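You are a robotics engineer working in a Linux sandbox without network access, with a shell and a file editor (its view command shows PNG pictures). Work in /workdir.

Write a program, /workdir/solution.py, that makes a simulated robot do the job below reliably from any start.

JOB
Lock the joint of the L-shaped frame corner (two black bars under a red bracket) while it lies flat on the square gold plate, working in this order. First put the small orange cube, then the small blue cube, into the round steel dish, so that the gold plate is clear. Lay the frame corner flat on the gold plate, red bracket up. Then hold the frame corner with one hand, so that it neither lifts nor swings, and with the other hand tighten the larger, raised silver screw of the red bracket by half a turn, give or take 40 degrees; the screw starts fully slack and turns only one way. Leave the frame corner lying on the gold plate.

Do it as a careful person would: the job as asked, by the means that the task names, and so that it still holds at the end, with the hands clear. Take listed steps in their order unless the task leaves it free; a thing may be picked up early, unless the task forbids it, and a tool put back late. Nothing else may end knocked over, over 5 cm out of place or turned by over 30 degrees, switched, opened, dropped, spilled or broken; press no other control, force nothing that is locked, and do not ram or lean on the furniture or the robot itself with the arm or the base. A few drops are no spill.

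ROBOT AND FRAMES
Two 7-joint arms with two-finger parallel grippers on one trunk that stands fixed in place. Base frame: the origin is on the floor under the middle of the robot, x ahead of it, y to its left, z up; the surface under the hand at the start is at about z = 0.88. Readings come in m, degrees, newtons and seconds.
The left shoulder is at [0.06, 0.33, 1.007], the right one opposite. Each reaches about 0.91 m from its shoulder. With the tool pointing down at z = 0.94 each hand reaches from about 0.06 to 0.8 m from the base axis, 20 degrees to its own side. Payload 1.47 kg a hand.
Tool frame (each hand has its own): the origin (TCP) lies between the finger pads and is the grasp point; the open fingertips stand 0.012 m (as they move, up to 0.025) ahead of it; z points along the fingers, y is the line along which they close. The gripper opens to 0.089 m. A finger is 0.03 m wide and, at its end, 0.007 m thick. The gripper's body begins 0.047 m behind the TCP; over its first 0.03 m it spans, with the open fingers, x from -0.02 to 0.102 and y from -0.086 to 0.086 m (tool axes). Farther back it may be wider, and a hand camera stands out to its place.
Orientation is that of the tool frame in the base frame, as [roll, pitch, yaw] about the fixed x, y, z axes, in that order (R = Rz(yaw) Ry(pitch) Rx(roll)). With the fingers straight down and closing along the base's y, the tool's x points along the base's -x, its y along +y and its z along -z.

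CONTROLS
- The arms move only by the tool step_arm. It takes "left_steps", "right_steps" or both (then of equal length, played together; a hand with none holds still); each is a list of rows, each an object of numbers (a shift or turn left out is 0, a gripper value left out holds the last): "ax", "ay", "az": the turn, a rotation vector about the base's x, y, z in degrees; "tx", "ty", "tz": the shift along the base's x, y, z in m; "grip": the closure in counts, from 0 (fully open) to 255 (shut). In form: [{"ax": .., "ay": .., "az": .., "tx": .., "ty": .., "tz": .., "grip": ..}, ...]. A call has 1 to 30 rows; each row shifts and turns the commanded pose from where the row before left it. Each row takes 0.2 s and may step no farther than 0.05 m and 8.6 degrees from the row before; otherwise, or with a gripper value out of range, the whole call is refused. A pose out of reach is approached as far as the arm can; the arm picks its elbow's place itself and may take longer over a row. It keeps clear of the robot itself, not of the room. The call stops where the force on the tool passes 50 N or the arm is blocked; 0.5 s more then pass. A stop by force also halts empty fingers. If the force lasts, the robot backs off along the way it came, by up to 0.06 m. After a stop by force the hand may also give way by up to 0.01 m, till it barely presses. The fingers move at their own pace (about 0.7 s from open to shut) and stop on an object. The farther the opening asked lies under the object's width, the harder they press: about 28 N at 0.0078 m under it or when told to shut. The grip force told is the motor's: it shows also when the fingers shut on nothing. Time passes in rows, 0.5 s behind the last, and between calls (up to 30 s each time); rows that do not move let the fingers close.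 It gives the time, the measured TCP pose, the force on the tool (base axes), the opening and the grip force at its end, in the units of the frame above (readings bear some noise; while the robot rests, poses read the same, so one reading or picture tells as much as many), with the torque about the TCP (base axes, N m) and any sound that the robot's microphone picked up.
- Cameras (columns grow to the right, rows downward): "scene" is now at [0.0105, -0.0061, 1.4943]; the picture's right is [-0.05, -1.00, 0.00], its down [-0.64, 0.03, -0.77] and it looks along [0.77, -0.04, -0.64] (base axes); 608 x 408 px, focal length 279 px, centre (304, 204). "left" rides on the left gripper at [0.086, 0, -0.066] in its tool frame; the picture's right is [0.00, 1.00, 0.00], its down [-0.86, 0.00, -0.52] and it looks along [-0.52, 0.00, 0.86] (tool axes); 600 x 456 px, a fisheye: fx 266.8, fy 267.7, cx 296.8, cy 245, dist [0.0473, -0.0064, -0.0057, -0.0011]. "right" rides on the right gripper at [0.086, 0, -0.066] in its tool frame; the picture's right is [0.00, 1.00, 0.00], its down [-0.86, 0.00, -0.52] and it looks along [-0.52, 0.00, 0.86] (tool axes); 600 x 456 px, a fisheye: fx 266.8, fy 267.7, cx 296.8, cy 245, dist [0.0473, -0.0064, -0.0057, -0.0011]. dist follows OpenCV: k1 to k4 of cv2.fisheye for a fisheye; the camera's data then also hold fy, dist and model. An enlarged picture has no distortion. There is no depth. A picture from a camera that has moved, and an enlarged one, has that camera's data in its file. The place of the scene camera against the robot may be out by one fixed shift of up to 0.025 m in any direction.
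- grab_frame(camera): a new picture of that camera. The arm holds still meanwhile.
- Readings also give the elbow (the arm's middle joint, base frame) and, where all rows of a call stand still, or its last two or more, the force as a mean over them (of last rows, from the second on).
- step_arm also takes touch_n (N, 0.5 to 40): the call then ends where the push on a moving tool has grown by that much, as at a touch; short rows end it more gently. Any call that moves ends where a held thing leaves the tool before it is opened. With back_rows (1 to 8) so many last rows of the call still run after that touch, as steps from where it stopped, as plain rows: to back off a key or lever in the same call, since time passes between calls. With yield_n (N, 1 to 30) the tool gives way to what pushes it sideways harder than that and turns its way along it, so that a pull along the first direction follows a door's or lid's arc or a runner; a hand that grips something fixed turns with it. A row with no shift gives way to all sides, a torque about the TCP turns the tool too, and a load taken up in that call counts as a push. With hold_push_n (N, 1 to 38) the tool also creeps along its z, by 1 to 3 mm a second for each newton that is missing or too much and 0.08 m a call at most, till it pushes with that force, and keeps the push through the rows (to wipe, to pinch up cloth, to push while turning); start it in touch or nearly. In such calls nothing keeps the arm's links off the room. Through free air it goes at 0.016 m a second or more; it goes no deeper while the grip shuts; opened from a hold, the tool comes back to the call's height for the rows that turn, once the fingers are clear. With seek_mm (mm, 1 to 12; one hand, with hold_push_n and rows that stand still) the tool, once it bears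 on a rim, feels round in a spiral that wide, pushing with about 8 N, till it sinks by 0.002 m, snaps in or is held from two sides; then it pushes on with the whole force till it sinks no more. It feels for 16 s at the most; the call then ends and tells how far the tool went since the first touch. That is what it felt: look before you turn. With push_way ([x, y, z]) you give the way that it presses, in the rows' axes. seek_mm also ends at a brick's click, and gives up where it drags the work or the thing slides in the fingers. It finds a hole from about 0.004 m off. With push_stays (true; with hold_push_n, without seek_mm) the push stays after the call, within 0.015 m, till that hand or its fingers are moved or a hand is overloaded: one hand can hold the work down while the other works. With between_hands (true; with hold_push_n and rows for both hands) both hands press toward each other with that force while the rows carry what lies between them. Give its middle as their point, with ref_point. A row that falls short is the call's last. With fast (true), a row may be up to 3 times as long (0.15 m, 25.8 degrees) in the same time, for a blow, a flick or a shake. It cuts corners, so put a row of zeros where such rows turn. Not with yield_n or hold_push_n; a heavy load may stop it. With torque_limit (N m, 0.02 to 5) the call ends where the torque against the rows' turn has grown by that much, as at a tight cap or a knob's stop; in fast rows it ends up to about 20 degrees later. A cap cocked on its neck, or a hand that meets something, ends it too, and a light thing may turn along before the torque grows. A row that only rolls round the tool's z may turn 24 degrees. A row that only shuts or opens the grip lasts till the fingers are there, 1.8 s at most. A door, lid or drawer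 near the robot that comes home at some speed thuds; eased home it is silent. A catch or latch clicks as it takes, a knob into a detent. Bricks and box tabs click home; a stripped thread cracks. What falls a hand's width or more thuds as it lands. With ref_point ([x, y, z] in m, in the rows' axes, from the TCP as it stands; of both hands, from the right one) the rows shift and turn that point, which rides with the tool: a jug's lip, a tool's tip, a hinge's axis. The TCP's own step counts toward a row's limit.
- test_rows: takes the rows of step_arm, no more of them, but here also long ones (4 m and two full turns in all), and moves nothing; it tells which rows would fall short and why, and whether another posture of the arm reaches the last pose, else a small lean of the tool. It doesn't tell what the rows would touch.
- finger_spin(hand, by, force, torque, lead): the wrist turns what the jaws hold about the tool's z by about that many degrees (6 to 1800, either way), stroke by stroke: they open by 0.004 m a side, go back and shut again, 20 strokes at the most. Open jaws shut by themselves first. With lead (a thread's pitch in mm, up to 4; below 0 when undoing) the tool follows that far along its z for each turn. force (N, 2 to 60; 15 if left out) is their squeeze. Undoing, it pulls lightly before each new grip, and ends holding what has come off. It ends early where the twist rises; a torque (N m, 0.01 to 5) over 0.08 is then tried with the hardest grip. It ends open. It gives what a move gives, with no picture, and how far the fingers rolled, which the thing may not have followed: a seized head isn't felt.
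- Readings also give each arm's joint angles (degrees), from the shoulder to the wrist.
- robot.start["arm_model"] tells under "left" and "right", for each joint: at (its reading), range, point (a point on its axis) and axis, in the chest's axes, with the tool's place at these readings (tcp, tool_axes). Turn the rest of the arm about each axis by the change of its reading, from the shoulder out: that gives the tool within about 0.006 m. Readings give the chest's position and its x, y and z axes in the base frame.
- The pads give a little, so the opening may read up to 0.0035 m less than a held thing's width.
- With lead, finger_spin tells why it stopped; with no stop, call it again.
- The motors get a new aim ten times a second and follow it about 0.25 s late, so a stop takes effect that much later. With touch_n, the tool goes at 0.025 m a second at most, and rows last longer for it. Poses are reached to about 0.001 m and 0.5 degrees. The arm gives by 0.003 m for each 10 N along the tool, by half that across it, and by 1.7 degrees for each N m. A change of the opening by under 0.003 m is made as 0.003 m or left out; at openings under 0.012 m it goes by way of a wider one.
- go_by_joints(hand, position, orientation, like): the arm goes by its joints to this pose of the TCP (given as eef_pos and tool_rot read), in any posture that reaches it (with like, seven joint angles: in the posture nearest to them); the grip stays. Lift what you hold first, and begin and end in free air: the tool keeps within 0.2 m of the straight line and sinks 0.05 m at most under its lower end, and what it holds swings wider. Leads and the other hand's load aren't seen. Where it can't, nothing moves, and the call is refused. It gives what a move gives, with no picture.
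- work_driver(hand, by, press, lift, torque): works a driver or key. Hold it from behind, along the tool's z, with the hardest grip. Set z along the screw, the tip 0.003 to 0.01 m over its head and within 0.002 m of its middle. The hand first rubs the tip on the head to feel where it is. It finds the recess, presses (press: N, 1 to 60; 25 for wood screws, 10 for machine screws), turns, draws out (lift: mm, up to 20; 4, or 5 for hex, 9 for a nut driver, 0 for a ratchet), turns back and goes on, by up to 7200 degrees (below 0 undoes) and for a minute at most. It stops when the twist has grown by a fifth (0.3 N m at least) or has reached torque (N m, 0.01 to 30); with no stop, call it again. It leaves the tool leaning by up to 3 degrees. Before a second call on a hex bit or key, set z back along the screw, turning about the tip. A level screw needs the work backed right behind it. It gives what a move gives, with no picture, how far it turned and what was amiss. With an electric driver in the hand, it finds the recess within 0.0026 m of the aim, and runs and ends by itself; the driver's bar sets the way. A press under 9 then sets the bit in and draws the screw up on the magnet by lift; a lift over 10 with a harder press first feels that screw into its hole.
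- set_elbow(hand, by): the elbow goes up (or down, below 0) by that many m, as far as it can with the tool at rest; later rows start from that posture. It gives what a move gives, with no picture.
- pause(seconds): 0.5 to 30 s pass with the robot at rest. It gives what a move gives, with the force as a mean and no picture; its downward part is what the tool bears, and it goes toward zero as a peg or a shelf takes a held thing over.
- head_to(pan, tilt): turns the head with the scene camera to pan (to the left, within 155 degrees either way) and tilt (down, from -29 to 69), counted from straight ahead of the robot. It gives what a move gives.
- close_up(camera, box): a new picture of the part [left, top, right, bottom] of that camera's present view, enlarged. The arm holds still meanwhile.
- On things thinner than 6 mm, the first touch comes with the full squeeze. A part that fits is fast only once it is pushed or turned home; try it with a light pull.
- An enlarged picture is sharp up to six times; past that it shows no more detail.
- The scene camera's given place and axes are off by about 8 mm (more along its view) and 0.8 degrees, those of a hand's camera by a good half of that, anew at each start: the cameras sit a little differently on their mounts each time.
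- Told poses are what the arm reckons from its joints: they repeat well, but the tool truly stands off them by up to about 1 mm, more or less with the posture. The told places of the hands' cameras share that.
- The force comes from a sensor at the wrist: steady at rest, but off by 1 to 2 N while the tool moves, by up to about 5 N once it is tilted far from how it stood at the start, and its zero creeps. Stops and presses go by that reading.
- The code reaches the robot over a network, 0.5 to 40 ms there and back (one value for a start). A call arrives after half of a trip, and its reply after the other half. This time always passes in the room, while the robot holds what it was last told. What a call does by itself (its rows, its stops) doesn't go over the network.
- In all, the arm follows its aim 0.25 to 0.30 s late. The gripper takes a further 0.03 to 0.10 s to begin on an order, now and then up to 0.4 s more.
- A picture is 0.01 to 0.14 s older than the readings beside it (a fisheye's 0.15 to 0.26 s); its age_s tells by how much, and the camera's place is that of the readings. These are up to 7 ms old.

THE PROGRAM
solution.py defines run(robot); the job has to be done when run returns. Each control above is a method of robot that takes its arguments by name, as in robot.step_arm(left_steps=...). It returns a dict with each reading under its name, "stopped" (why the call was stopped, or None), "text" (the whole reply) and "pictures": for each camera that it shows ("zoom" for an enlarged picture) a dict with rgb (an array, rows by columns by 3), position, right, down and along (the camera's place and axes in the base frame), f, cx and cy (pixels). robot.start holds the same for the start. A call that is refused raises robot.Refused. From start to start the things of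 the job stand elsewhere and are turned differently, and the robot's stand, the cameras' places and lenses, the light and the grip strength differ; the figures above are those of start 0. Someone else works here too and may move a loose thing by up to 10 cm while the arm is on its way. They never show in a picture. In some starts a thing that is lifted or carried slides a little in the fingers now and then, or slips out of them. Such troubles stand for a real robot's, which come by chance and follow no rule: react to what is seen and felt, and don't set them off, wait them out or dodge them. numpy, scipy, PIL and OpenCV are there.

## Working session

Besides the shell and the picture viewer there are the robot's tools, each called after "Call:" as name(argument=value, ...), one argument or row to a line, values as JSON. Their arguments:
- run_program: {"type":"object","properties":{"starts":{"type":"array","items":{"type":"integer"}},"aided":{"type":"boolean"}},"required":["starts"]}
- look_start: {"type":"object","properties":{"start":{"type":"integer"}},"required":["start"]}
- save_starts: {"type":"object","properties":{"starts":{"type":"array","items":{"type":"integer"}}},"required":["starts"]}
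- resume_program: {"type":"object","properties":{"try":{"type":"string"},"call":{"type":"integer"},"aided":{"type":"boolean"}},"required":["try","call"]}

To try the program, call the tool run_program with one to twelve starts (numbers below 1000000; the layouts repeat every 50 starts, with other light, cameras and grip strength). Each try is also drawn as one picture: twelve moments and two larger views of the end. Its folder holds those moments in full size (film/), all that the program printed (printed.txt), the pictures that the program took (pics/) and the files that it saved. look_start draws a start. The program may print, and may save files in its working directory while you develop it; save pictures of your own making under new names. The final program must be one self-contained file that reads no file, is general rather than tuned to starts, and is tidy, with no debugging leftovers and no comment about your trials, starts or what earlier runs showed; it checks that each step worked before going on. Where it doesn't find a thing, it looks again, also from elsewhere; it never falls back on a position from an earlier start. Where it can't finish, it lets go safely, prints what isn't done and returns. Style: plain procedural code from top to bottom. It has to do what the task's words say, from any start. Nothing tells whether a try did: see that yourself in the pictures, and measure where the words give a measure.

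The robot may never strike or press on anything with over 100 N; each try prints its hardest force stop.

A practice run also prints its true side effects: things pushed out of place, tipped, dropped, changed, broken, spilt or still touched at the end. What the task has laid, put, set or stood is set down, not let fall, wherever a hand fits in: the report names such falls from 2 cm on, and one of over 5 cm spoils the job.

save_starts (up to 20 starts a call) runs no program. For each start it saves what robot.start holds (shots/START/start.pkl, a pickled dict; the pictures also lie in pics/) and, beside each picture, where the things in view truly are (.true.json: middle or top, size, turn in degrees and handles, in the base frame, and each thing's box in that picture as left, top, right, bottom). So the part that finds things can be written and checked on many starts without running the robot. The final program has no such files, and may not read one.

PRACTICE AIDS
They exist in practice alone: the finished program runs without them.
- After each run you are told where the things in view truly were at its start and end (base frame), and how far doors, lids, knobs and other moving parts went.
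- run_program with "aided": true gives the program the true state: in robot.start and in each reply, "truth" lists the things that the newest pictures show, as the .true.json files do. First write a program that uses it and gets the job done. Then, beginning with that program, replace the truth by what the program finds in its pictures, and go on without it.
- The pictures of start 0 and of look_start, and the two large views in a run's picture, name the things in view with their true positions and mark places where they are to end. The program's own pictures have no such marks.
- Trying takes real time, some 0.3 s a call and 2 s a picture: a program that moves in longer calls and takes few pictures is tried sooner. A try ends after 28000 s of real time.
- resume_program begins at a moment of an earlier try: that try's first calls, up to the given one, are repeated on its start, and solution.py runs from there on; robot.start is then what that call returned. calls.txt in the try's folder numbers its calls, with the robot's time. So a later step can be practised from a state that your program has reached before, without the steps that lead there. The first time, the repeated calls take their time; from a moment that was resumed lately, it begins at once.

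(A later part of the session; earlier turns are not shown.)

Call:
run_program(
  starts=[540,541,542,543,544,545,546,547,548,549],
)

```text
start 540: the program ran to its end; ended at 342 s after 235 calls; force stops 0; side effects: none; picture: runs/072_start540/film.png
truly, at the start (base frame, m): orange test cube middle [0.47, -0.03, 0.891], turned -90.0 degrees; steel parts dish middle [0.634, -0.043, 0.901], turned -49.0 degrees; blue test cube middle [0.43, 0.03, 0.891], turned -90.0 degrees; frame corner middle [0.377, -0.216, 0.889], turned -150.0 degrees; gold build plate top [0.45, 0.0, 0.881], turned -90.0 degrees; frame corner screw middle [0.38, -0.178, 0.902], turned to -0.0 degrees (shut 0.0, open 1440.0); spares case latch middle [0.606, -0.33, 0.965], slid to 0.0 (shut 0.0, open 0.026); gold build plate middle [0.45, 0.0, 0.881], turned -90.0 degrees; spares case lid middle [0.666, -0.373, 0.977], turned to -0.0 degrees (shut 0.0, open 96.0)
truly, at the end (base frame, m): orange test cube middle [0.656, -0.032, 0.904], turned -64.0 degrees; steel parts dish middle [0.634, -0.043, 0.901], turned -49.0 degrees; blue test cube middle [0.613, -0.053, 0.904], turned -63.0 degrees; frame corner middle [0.453, -0.003, 0.891], turned -180.0 degrees; gold build plate top [0.45, 0.0, 0.881], turned -90.0 degrees; frame corner screw middle [0.474, 0.028, 0.903], turned to 189.0 degrees (shut 0.0, open 1440.0); spares case latch middle [0.606, -0.33, 0.965], slid to 0.0 (shut 0.0, open 0.026); glass wash jar middle [0.59, 0.42, 0.925], turned -90.0 degrees; spares case lid middle [0.666, -0.373, 0.977], turned to -0.0 degrees (shut 0.0, open 96.0); wire brush middle [0.59, 0.64, 0.9], turned -87.0 degrees
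truly, parts that move: frame corner screw turns from 0 (shut) to 1440 (open) degrees: -0 at the start, -0 to 189 on the way, 189 at the end; spares case latch slides from 0 (shut) to 26 (open) mm: 0 at the start, 0 to 0 on the way, 0 at the end; spares case lid turns from 0 (shut) to 96 (open) degrees: -0 at the start, -0 to -0 on the way, -0 at the end; filament dryer dial turns from 0 (shut) to 180 (open) degrees: 0 at the start, 0 to 0 on the way, 0 at the end
Done: the screw is tightened by 189 degrees.

start 541: the program ran to its end; ended at 323 s after 209 calls; force stops 0; side effects: none; picture: runs/072_start541/film.png
truly, at the start (base frame, m): orange test cube middle [0.47, 0.07, 0.891], turned -90.0 degrees; steel parts dish middle [0.615, 0.015, 0.901], turned 96.0 degrees; blue test cube middle [0.43, 0.13, 0.891], turned -90.0 degrees; frame corner middle [0.326, -0.079, 0.889], turned -54.0 degrees; gold build plate top [0.45, 0.1, 0.881], turned -90.0 degrees; frame corner screw middle [0.288, -0.079, 0.902], turned to 0.0 degrees (shut 0.0, open 1440.0); gold build plate middle [0.45, 0.1, 0.881], turned -90.0 degrees; spares case latch middle [0.606, -0.23, 0.965], slid to 0.0 (shut 0.0, open 0.026); spares case lid middle [0.666, -0.273, 0.977], turned to -0.0 degrees (shut 0.0, open 96.0); spares case middle [0.664, -0.271, 0.924], turned -125.0 degrees
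truly, at the end (base frame, m): orange test cube middle [0.637, 0.001, 0.904], turned -120.0 degrees; steel parts dish middle [0.615, 0.015, 0.901], turned 96.0 degrees; blue test cube middle [0.593, 0.027, 0.904], turned -120.0 degrees; frame corner middle [0.448, 0.101, 0.891], turned 180.0 degrees; gold build plate top [0.45, 0.1, 0.881], turned -90.0 degrees; frame corner screw middle [0.47, 0.132, 0.903], turned to 176.5 degrees (shut 0.0, open 1440.0); glass wash jar middle [0.59, 0.52, 0.925], turned -90.0 degrees; spares case latch middle [0.606, -0.23, 0.965], slid to 0.0 (shut 0.0, open 0.026); gold build plate middle [0.45, 0.1, 0.881], turned -90.0 degrees; spares case lid middle [0.666, -0.273, 0.977], turned to -0.0 degrees (shut 0.0, open 96.0)
truly, parts that move: frame corner screw turns from 0 (shut) to 1440 (open) degrees: 0 at the start, 0 to 176.5 on the way, 176.5 at the end; spares case latch slides from 0 (shut) to 26 (open) mm: 0 at the start, 0 to 0 on the way, 0 at the end; spares case lid turns from 0 (shut) to 96 (open) degrees: -0 at the start, -0 to -0 on the way, -0 at the end; filament dryer dial turns from 0 (shut) to 180 (open) degrees: 0 at the start, 0 to 0 on the way, 0 at the end
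Done: the screw is tightened by 178 degrees.

start 542: the program ran to its end; ended at 340 s after 227 calls; force stops 0; side effects: none; picture: runs/072_start542/film.png
truly, at the start (base frame, m): orange test cube middle [0.47, 0.07, 0.891], turned -90.0 degrees; steel parts dish middle [0.618, 0.156, 0.901], turned 163.0 degrees; blue test cube middle [0.43, 0.13, 0.891], turned -90.0 degrees; frame corner middle [0.492, -0.027, 0.889], turned 18.0 degrees; gold build plate top [0.45, 0.1, 0.881], turned -90.0 degrees; frame corner screw middle [0.481, -0.064, 0.902], turned to -0.0 degrees (shut 0.0, open 1440.0); gold build plate middle [0.45, 0.1, 0.881], turned -90.0 degrees; spares case latch middle [0.606, -0.23, 0.965], slid to 0.0 (shut 0.0, open 0.026); glass wash jar middle [0.59, 0.52, 0.925], turned -90.0 degrees; spares case lid middle [0.666, -0.273, 0.977], turned to -0.0 degrees (shut 0.0, open 96.0)
truly, at the end (base frame, m): orange test cube middle [0.64, 0.151, 0.904], turned -107.0 degrees; steel parts dish middle [0.618, 0.156, 0.901], turned 163.0 degrees; blue test cube middle [0.595, 0.164, 0.904], turned -107.0 degrees; frame corner middle [0.452, 0.102, 0.891], turned 180.0 degrees; gold build plate top [0.451, 0.1, 0.881], turned -90.0 degrees; frame corner screw middle [0.474, 0.133, 0.903], turned to 178.8 degrees (shut 0.0, open 1440.0); glass wash jar middle [0.59, 0.52, 0.925], turned -90.0 degrees; spares case latch middle [0.606, -0.23, 0.965], slid to 0.0 (shut 0.0, open 0.026); gold build plate middle [0.451, 0.1, 0.881], turned -90.0 degrees; spares case lid middle [0.666, -0.273, 0.977], turned to -0.0 degrees (shut 0.0, open 96.0)
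truly, parts that move: frame corner screw turns from 0 (shut) to 1440 (open) degrees: -0 at the start, -0 to 178.8 on the way, 178.8 at the end; spares case latch slides from 0 (shut) to 26 (open) mm: 0 at the start, 0 to 0 on the way, 0 at the end; spares case lid turns from 0 (shut) to 96 (open) degrees: -0 at the start, -0 to -0 on the way, -0 at the end; filament dryer dial turns from 0 (shut) to 180 (open) degrees: 0 at the start, 0 to 0 on the way, 0 at the end; filament dryer lid turns from 0 (shut) to 105 (open) degrees: -0 at the start, -0 to -0 on the way, -0 at the end
Done: the screw is tightened by 179 degrees.

start 543: the program ran to its end; ended at 1215 s after 909 calls; force stops 0; side effects: none; picture: runs/072_start543/film.png
truly, at the start (base frame, m): orange test cube middle [0.42, 0.02, 0.891], turned -90.0 degrees; steel parts dish middle [0.594, 0.005, 0.901], turned -71.0 degrees; blue test cube middle [0.38, 0.08, 0.891], turned -90.0 degrees; frame corner middle [0.351, -0.224, 0.889], turned -106.0 degrees; gold build plate top [0.4, 0.05, 0.881], turned -90.0 degrees; frame corner screw middle [0.327, -0.195, 0.902], turned to 0.0 degrees (shut 0.0, open 1440.0); spares case latch middle [0.556, -0.28, 0.965], slid to 0.0 (shut 0.0, open 0.026); gold build plate middle [0.4, 0.05, 0.881], turned -90.0 degrees; spares case lid middle [0.616, -0.323, 0.977], turned to -0.0 degrees (shut 0.0, open 96.0); spares case middle [0.614, -0.321, 0.924], turned -125.0 degrees
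truly, at the end (base frame, m): orange test cube middle [0.617, -0.01, 0.904], turned -31.0 degrees; steel parts dish middle [0.594, 0.005, 0.901], turned -71.0 degrees; blue test cube middle [0.573, 0.018, 0.904], turned -121.0 degrees; frame corner middle [0.395, 0.06, 0.891], turned -174.0 degrees; gold build plate top [0.397, 0.061, 0.881], turned -84.0 degrees; frame corner screw middle [0.413, 0.094, 0.903], turned to 166.0 degrees (shut 0.0, open 1440.0); spares case latch middle [0.556, -0.28, 0.965], slid to 0.0 (shut 0.0, open 0.026); glass wash jar middle [0.54, 0.47, 0.925], turned -90.0 degrees; spares case lid middle [0.616, -0.323, 0.977], turned to -0.0 degrees (shut 0.0, open 96.0); spares case middle [0.614, -0.321, 0.924], turned -125.0 degrees; wire brush middle [0.54, 0.69, 0.9], turned -87.0 degrees; gold build plate middle [0.397, 0.061, 0.881], turned -84.0 degrees
truly, parts that move: frame corner screw turns from 0 (shut) to 1440 (open) degrees: 0 at the start, 0 to 166 on the way, 166 at the end; spares case latch slides from 0 (shut) to 26 (open) mm: 0 at the start, 0 to 0 on the way, 0 at the end; spares case lid turns from 0 (shut) to 96 (open) degrees: -0 at the start, -0 to -0 on the way, -0 at the end; filament dryer dial turns from 0 (shut) to 180 (open) degrees: 0 at the start, 0 to 0 on the way, 0 at the end
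The fingers did not get hold of the orange cube.
Done: the screw is tightened by 165 degrees.

start 544: the program ran to its end; ended at 319 s after 209 calls; force stops 0; side effects: none; picture: runs/072_start544/film.png
truly, at the start (base frame, m): orange test cube middle [0.47, 0.02, 0.891], turned -90.0 degrees; steel parts dish middle [0.644, -0.012, 0.901], turned -80.0 degrees; blue test cube middle [0.43, 0.08, 0.891], turned -90.0 degrees; frame corner middle [0.342, -0.19, 0.889], turned -84.0 degrees; gold build plate top [0.45, 0.05, 0.881], turned -90.0 degrees; frame corner screw middle [0.309, -0.171, 0.902], turned to 0.0 degrees (shut 0.0, open 1440.0); spares case latch middle [0.606, -0.28, 0.965], slid to 0.0 (shut 0.0, open 0.026); gold build plate middle [0.45, 0.05, 0.881], turned -90.0 degrees; spares case lid middle [0.666, -0.323, 0.977], turned to -0.0 degrees (shut 0.0, open 96.0); spares case middle [0.664, -0.321, 0.924], turned -125.0 degrees
truly, at the end (base frame, m): orange test cube middle [0.666, -0.024, 0.904], turned -121.0 degrees; steel parts dish middle [0.644, -0.012, 0.901], turned -80.0 degrees; blue test cube middle [0.623, 0.0, 0.904], turned -120.0 degrees; frame corner middle [0.45, 0.05, 0.891], turned 180.0 degrees; gold build plate top [0.45, 0.05, 0.881], turned -90.0 degrees; frame corner screw middle [0.472, 0.081, 0.903], turned to 177.3 degrees (shut 0.0, open 1440.0); spares case latch middle [0.606, -0.28, 0.965], slid to 0.0 (shut 0.0, open 0.026); glass wash jar middle [0.59, 0.47, 0.925], turned -90.0 degrees; spares case lid middle [0.666, -0.323, 0.977], turned to -0.0 degrees (shut 0.0, open 96.0)
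truly, parts that move: frame corner screw turns from 0 (shut) to 1440 (open) degrees: 0 at the start, 0 to 177.3 on the way, 177.3 at the end; spares case latch slides from 0 (shut) to 26 (open) mm: 0 at the start, 0 to 0 on the way, 0 at the end; spares case lid turns from 0 (shut) to 96 (open) degrees: -0 at the start, -0 to -0 on the way, -0 at the end; filament dryer dial turns from 0 (shut) to 180 (open) degrees: 0 at the start, 0 to 0 on the way, 0 at the end
Done: the screw is tightened by 179 degrees.

start 545: the program ran to its end; ended at 416 s after 263 calls; force stops 0; side effects: none; picture: runs/072_start545/film.png
truly, at the start (base frame, m): orange test cube middle [0.52, 0.02, 0.891], turned -90.0 degrees; steel parts dish middle [0.703, 0.038, 0.901], turned -176.0 degrees; blue test cube middle [0.48, 0.08, 0.891], turned -90.0 degrees; frame corner middle [0.431, -0.217, 0.889], turned -121.0 degrees; gold build plate top [0.5, 0.05, 0.881], turned -90.0 degrees; frame corner screw middle [0.415, -0.182, 0.902], turned to 0.0 degrees (shut 0.0, open 1440.0); gold build plate middle [0.5, 0.05, 0.881], turned -90.0 degrees; spares case latch middle [0.656, -0.28, 0.965], slid to 0.0 (shut 0.0, open 0.026); spares case lid middle [0.716, -0.323, 0.977], turned to -0.0 degrees (shut 0.0, open 96.0)
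truly, at the end (base frame, m): orange test cube middle [0.727, 0.027, 0.904], turned -24.0 degrees; steel parts dish middle [0.703, 0.038, 0.901], turned -176.0 degrees; blue test cube middle [0.682, 0.048, 0.904], turned -114.0 degrees; frame corner middle [0.499, 0.051, 0.891], turned -180.0 degrees; gold build plate top [0.5, 0.05, 0.881], turned -90.0 degrees; frame corner screw middle [0.521, 0.082, 0.903], turned to 181.4 degrees (shut 0.0, open 1440.0); glass wash jar middle [0.64, 0.47, 0.925], turned -90.0 degrees; spares case latch middle [0.656, -0.28, 0.965], slid to 0.0 (shut 0.0, open 0.026)
truly, parts that move: frame corner screw turns from 0 (shut) to 1440 (open) degrees: 0 at the start, 0 to 181.4 on the way, 181.4 at the end; spares case latch slides from 0 (shut) to 26 (open) mm: 0 at the start, 0 to 0 on the way, 0 at the end; spares case lid turns from 0 (shut) to 96 (open) degrees: -0 at the start, -0 to -0 on the way, -0 at the end; filament dryer dial turns from 0 (shut) to 180 (open) degrees: 0 at the start, 0 to 0 on the way, 0 at the end
The orange cube has slipped.
The frame corner has slipped.
The frame corner has slipped.
Done: the screw is tightened by 181 degrees.

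start 546: the program ran to its end; ended at 362 s after 242 calls; force stops 0; side effects: none; picture: runs/072_start546/film.png
truly, at the start (base frame, m): orange test cube middle [0.47, 0.02, 0.891], turned -90.0 degrees; steel parts dish middle [0.655, 0.084, 0.901], turned 118.0 degrees; blue test cube middle [0.43, 0.08, 0.891], turned -90.0 degrees; frame corner middle [0.335, -0.226, 0.889], turned -108.0 degrees; gold build plate top [0.45, 0.05, 0.881], turned -90.0 degrees; frame corner screw middle [0.312, -0.196, 0.902], turned to -0.0 degrees (shut 0.0, open 1440.0); gold build plate middle [0.45, 0.05, 0.881], turned -90.0 degrees; spares case latch middle [0.606, -0.28, 0.965], slid to 0.0 (shut 0.0, open 0.026); spares case lid middle [0.666, -0.323, 0.977], turned to -0.0 degrees (shut 0.0, open 96.0); spares case middle [0.664, -0.321, 0.924], turned -125.0 degrees
truly, at the end (base frame, m): orange test cube middle [0.674, 0.074, 0.904], turned -22.0 degrees; steel parts dish middle [0.655, 0.084, 0.901], turned 118.0 degrees; blue test cube middle [0.633, 0.092, 0.904], turned -112.0 degrees; frame corner middle [0.448, 0.05, 0.891], turned -179.0 degrees; gold build plate top [0.45, 0.05, 0.881], turned -90.0 degrees; frame corner screw middle [0.47, 0.082, 0.903], turned to 179.9 degrees (shut 0.0, open 1440.0); glass wash jar middle [0.59, 0.47, 0.925], turned -90.0 degrees; spares case latch middle [0.606, -0.28, 0.965], slid to 0.0 (shut 0.0, open 0.026); spares case lid middle [0.666, -0.323, 0.977], turned to -0.0 degrees (shut 0.0, open 96.0)
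truly, parts that move: frame corner screw turns from 0 (shut) to 1440 (open) degrees: -0 at the start, -0 to 179.9 on the way, 179.9 at the end; spares case latch slides from 0 (shut) to 26 (open) mm: 0 at the start, 0 to 0 on the way, 0 at the end; spares case lid turns from 0 (shut) to 96 (open) degrees: -0 at the start, -0 to -0 on the way, -0 at the end; filament dryer dial turns from 0 (shut) to 180 (open) degrees: 0 at the start, 0 to 0 on the way, 0 at the end
The fingers did not get hold of the orange cube.
The blue cube has slipped.
Done: the screw is tightened by 180 degrees.

start 547: the program ran to its end; ended at 337 s after 221 calls; force stops 0; side effects: none; picture: runs/072_start547/film.png
truly, at the start (base frame, m): orange test cube middle [0.42, -0.03, 0.891], turned -90.0 degrees; steel parts dish middle [0.592, -0.035, 0.901], turned -139.0 degrees; blue test cube middle [0.38, 0.03, 0.891], turned -90.0 degrees; frame corner middle [0.288, -0.275, 0.889], turned 91.0 degrees; gold build plate top [0.4, 0.0, 0.881], turned -90.0 degrees; frame corner screw middle [0.319, -0.296, 0.902], turned to 0.0 degrees (shut 0.0, open 1440.0); spares case latch middle [0.556, -0.33, 0.965], slid to 0.0 (shut 0.0, open 0.026); spares case lid middle [0.616, -0.373, 0.977], turned to -0.0 degrees (shut 0.0, open 96.0); gold build plate middle [0.4, 0.0, 0.881], turned -90.0 degrees; spares case middle [0.614, -0.371, 0.924], turned -125.0 degrees
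truly, at the end (base frame, m): orange test cube middle [0.617, -0.05, 0.904], turned -34.0 degrees; steel parts dish middle [0.592, -0.035, 0.901], turned -139.0 degrees; blue test cube middle [0.571, -0.047, 0.904], turned -151.0 degrees; frame corner middle [0.403, -0.001, 0.891], turned -179.0 degrees; gold build plate top [0.4, 0.0, 0.881], turned -90.0 degrees; frame corner screw middle [0.424, 0.031, 0.903], turned to 190.8 degrees (shut 0.0, open 1440.0); spares case latch middle [0.556, -0.33, 0.965], slid to 0.0 (shut 0.0, open 0.026); glass wash jar middle [0.54, 0.42, 0.925], turned -90.0 degrees; spares case lid middle [0.616, -0.373, 0.977], turned to -0.0 degrees (shut 0.0, open 96.0); spares case middle [0.614, -0.371, 0.924], turned -125.0 degrees; wire brush middle [0.54, 0.64, 0.9], turned -87.0 degrees
truly, parts that move: frame corner screw turns from 0 (shut) to 1440 (open) degrees: 0 at the start, 0 to 190.8 on the way, 190.8 at the end; spares case latch slides from 0 (shut) to 26 (open) mm: 0 at the start, 0 to 0 on the way, 0 at the end; spares case lid turns from 0 (shut) to 96 (open) degrees: -0 at the start, -0 to -0 on the way, -0 at the end; filament dryer dial turns from 0 (shut) to 180 (open) degrees: 0 at the start, 0 to 0 on the way, 0 at the end
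Done: the screw is tightened by 191 degrees.

start 548: the program ran to its end; ended at 399 s after 254 calls; force stops 0; side effects: none; picture: runs/072_start548/film.png
truly, at the start (base frame, m): orange test cube middle [0.42, -0.03, 0.891], turned -90.0 degrees; steel parts dish middle [0.648, 0.095, 0.901], turned 158.0 degrees; blue test cube middle [0.38, 0.03, 0.891], turned -90.0 degrees; frame corner middle [0.388, -0.32, 0.889], turned -14.0 degrees; gold build plate top [0.4, 0.0, 0.881], turned -90.0 degrees; gold build plate middle [0.4, 0.0, 0.881], turned -90.0 degrees; spares case latch middle [0.556, -0.33, 0.965], slid to 0.0 (shut 0.0, open 0.026); spares case lid middle [0.616, -0.373, 0.977], turned to -0.0 degrees (shut 0.0, open 96.0)
truly, at the end (base frame, m): orange test cube middle [0.672, 0.085, 0.904], turned -112.0 degrees; steel parts dish middle [0.648, 0.095, 0.901], turned 158.0 degrees; blue test cube middle [0.626, 0.104, 0.904], turned -112.0 degrees; frame corner middle [0.397, -0.001, 0.891], turned -180.0 degrees; gold build plate top [0.401, 0.0, 0.881], turned -90.0 degrees; frame corner screw middle [0.419, 0.03, 0.903], turned to 172.7 degrees (shut 0.0, open 1440.0); spares case latch middle [0.556, -0.33, 0.965], slid to 0.0 (shut 0.0, open 0.026); glass wash jar middle [0.54, 0.42, 0.925], turned -90.0 degrees; spares case lid middle [0.616, -0.373, 0.977], turned to -0.0 degrees (shut 0.0, open 96.0); spares case middle [0.614, -0.371, 0.924], turned -125.0 degrees; wire brush middle [0.54, 0.64, 0.9], turned -87.0 degrees
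truly, parts that move: spares case latch slides from 0 (shut) to 26 (open) mm: 0 at the start, 0 to 0 on the way, 0 at the end; spares case lid turns from 0 (shut) to 96 (open) degrees: -0 at the start, -0 to -0 on the way, -0 at the end; frame corner screw turns from 0 (shut) to 1440 (open) degrees: -0 at the start, -0 to 172.7 on the way, 172.7 at the end; filament dryer dial turns from 0 (shut) to 180 (open) degrees: 0 at the start, 0 to 0 on the way, 0 at the end; filament dryer lid turns from 0 (shut) to 105 (open) degrees: -0 at the start, -0 to -0 on the way, -0 at the end; printer door turns from 0 (shut) to 100 (open) degrees: 57.1 at the start, 57.1 to 57.1 on the way, 57.1 at the end
The frame corner has slipped.
The frame corner has slipped.
Done: the screw is tightened by 173 degrees.

start 549: the program ran to its end; ended at 360 s after 242 calls; force stops 0; side effects: none; picture: runs/072_start549/film.png
truly, at the start (base frame, m): orange test cube middle [0.52, -0.03, 0.891], turned -90.0 degrees; steel parts dish middle [0.727, -0.063, 0.901], turned 100.0 degrees; blue test cube middle [0.48, 0.03, 0.891], turned -90.0 degrees; frame corner middle [0.549, -0.148, 0.889], turned 2.0 degrees; gold build plate top [0.5, 0.0, 0.881], turned -90.0 degrees; gold build plate middle [0.5, 0.0, 0.881], turned -90.0 degrees; spares case latch middle [0.656, -0.33, 0.965], slid to 0.0 (shut 0.0, open 0.026)
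truly, at the end (base frame, m): orange test cube middle [0.752, -0.053, 0.904], turned -158.0 degrees; steel parts dish middle [0.727, -0.063, 0.901], turned 100.0 degrees; blue test cube middle [0.704, -0.073, 0.904], turned -68.0 degrees; frame corner middle [0.503, -0.003, 0.891], turned 180.0 degrees; gold build plate top [0.501, 0.0, 0.881], turned -90.0 degrees; frame corner screw middle [0.525, 0.028, 0.903], turned to 177.4 degrees (shut 0.0, open 1440.0); spares case latch middle [0.656, -0.33, 0.965], slid to 0.0 (shut 0.0, open 0.026); glass wash jar middle [0.64, 0.42, 0.925], turned -90.0 degrees
truly, parts that move: spares case latch slides from 0 (shut) to 26 (open) mm: 0 at the start, 0 to 0 on the way, 0 at the end; spares case lid turns from 0 (shut) to 96 (open) degrees: -0 at the start, -0 to -0 on the way, -0 at the end; frame corner screw turns from 0 (shut) to 1440 (open) degrees: -0 at the start, -0 to 177.4 on the way, 177.4 at the end; filament dryer dial turns from 0 (shut) to 180 (open) degrees: 0 at the start, 0 to 0 on the way, 0 at the end; printer door turns from 0 (shut) to 100 (open) degrees: 57.1 at the start, 57.1 to 57.1 on the way, 57.1 at the end
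The fingers did not get hold of the orange cube.
Done: the screw is tightened by 179 degrees.
```

View /workdir/runs/072_start543/film.png

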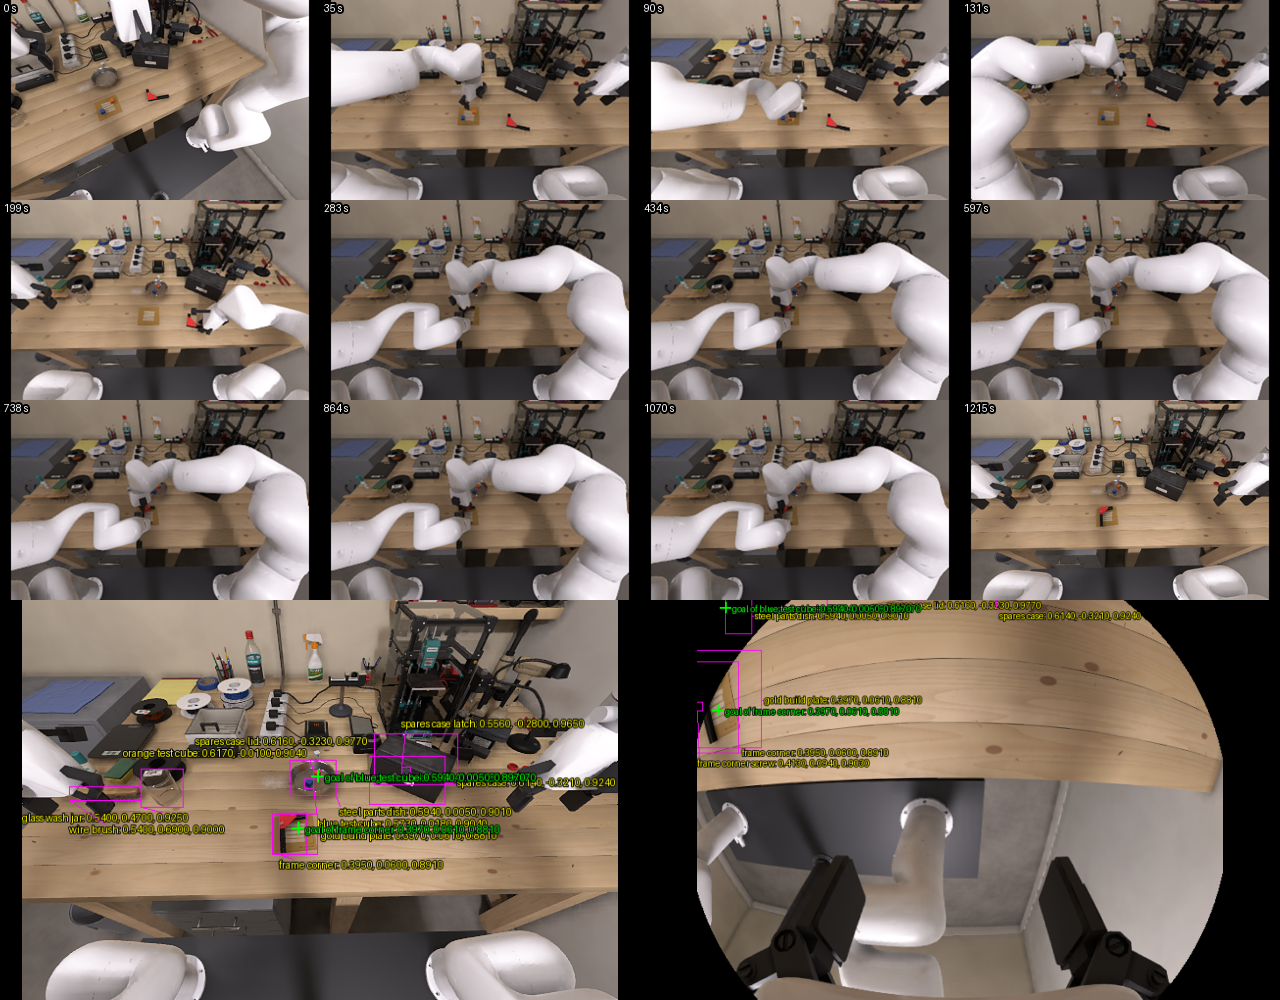

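View /workdir/runs/072_start545/film.png

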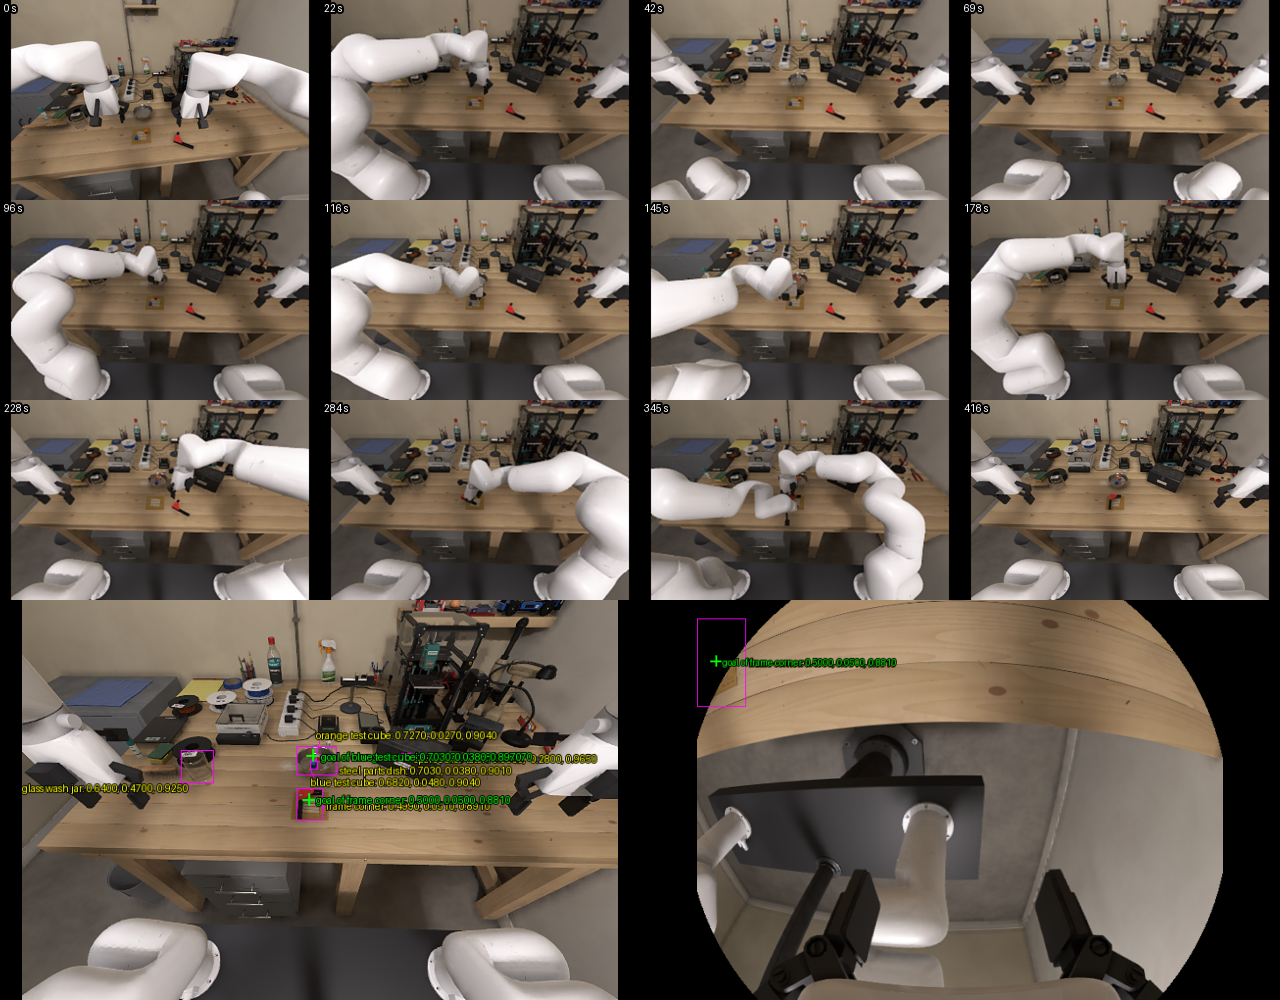

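```bash
cd /workdir && cmp main.py solution.py && echo same; ls runs | sed 's/.*_start//' | sort -n | uniq | tr '\n' ' '
```

```text
same
0 1 2 3 4 5 6 7 8 9 10 11 12 13 14 15 16 17 18 19 20 21 22 23 24 25 26 27 28 29 30 31 32 33 34 35 36 37 38 39 40 41 42 43 44 45 46 47 48 49 50 51 52 53 54 55 56 57 58 59 60 61 62 63 64 65 66 67 68 69 100 101 102 103 104 105 106 107 112 113 116 117 203 208 214 300 301 302 303 304 305 306 307 308 309 310 311 312 313 314 315 316 317 318 319 352 357 364 365 406 407 411 414 540 541 542 543 544 545 546 547 548 549 
```

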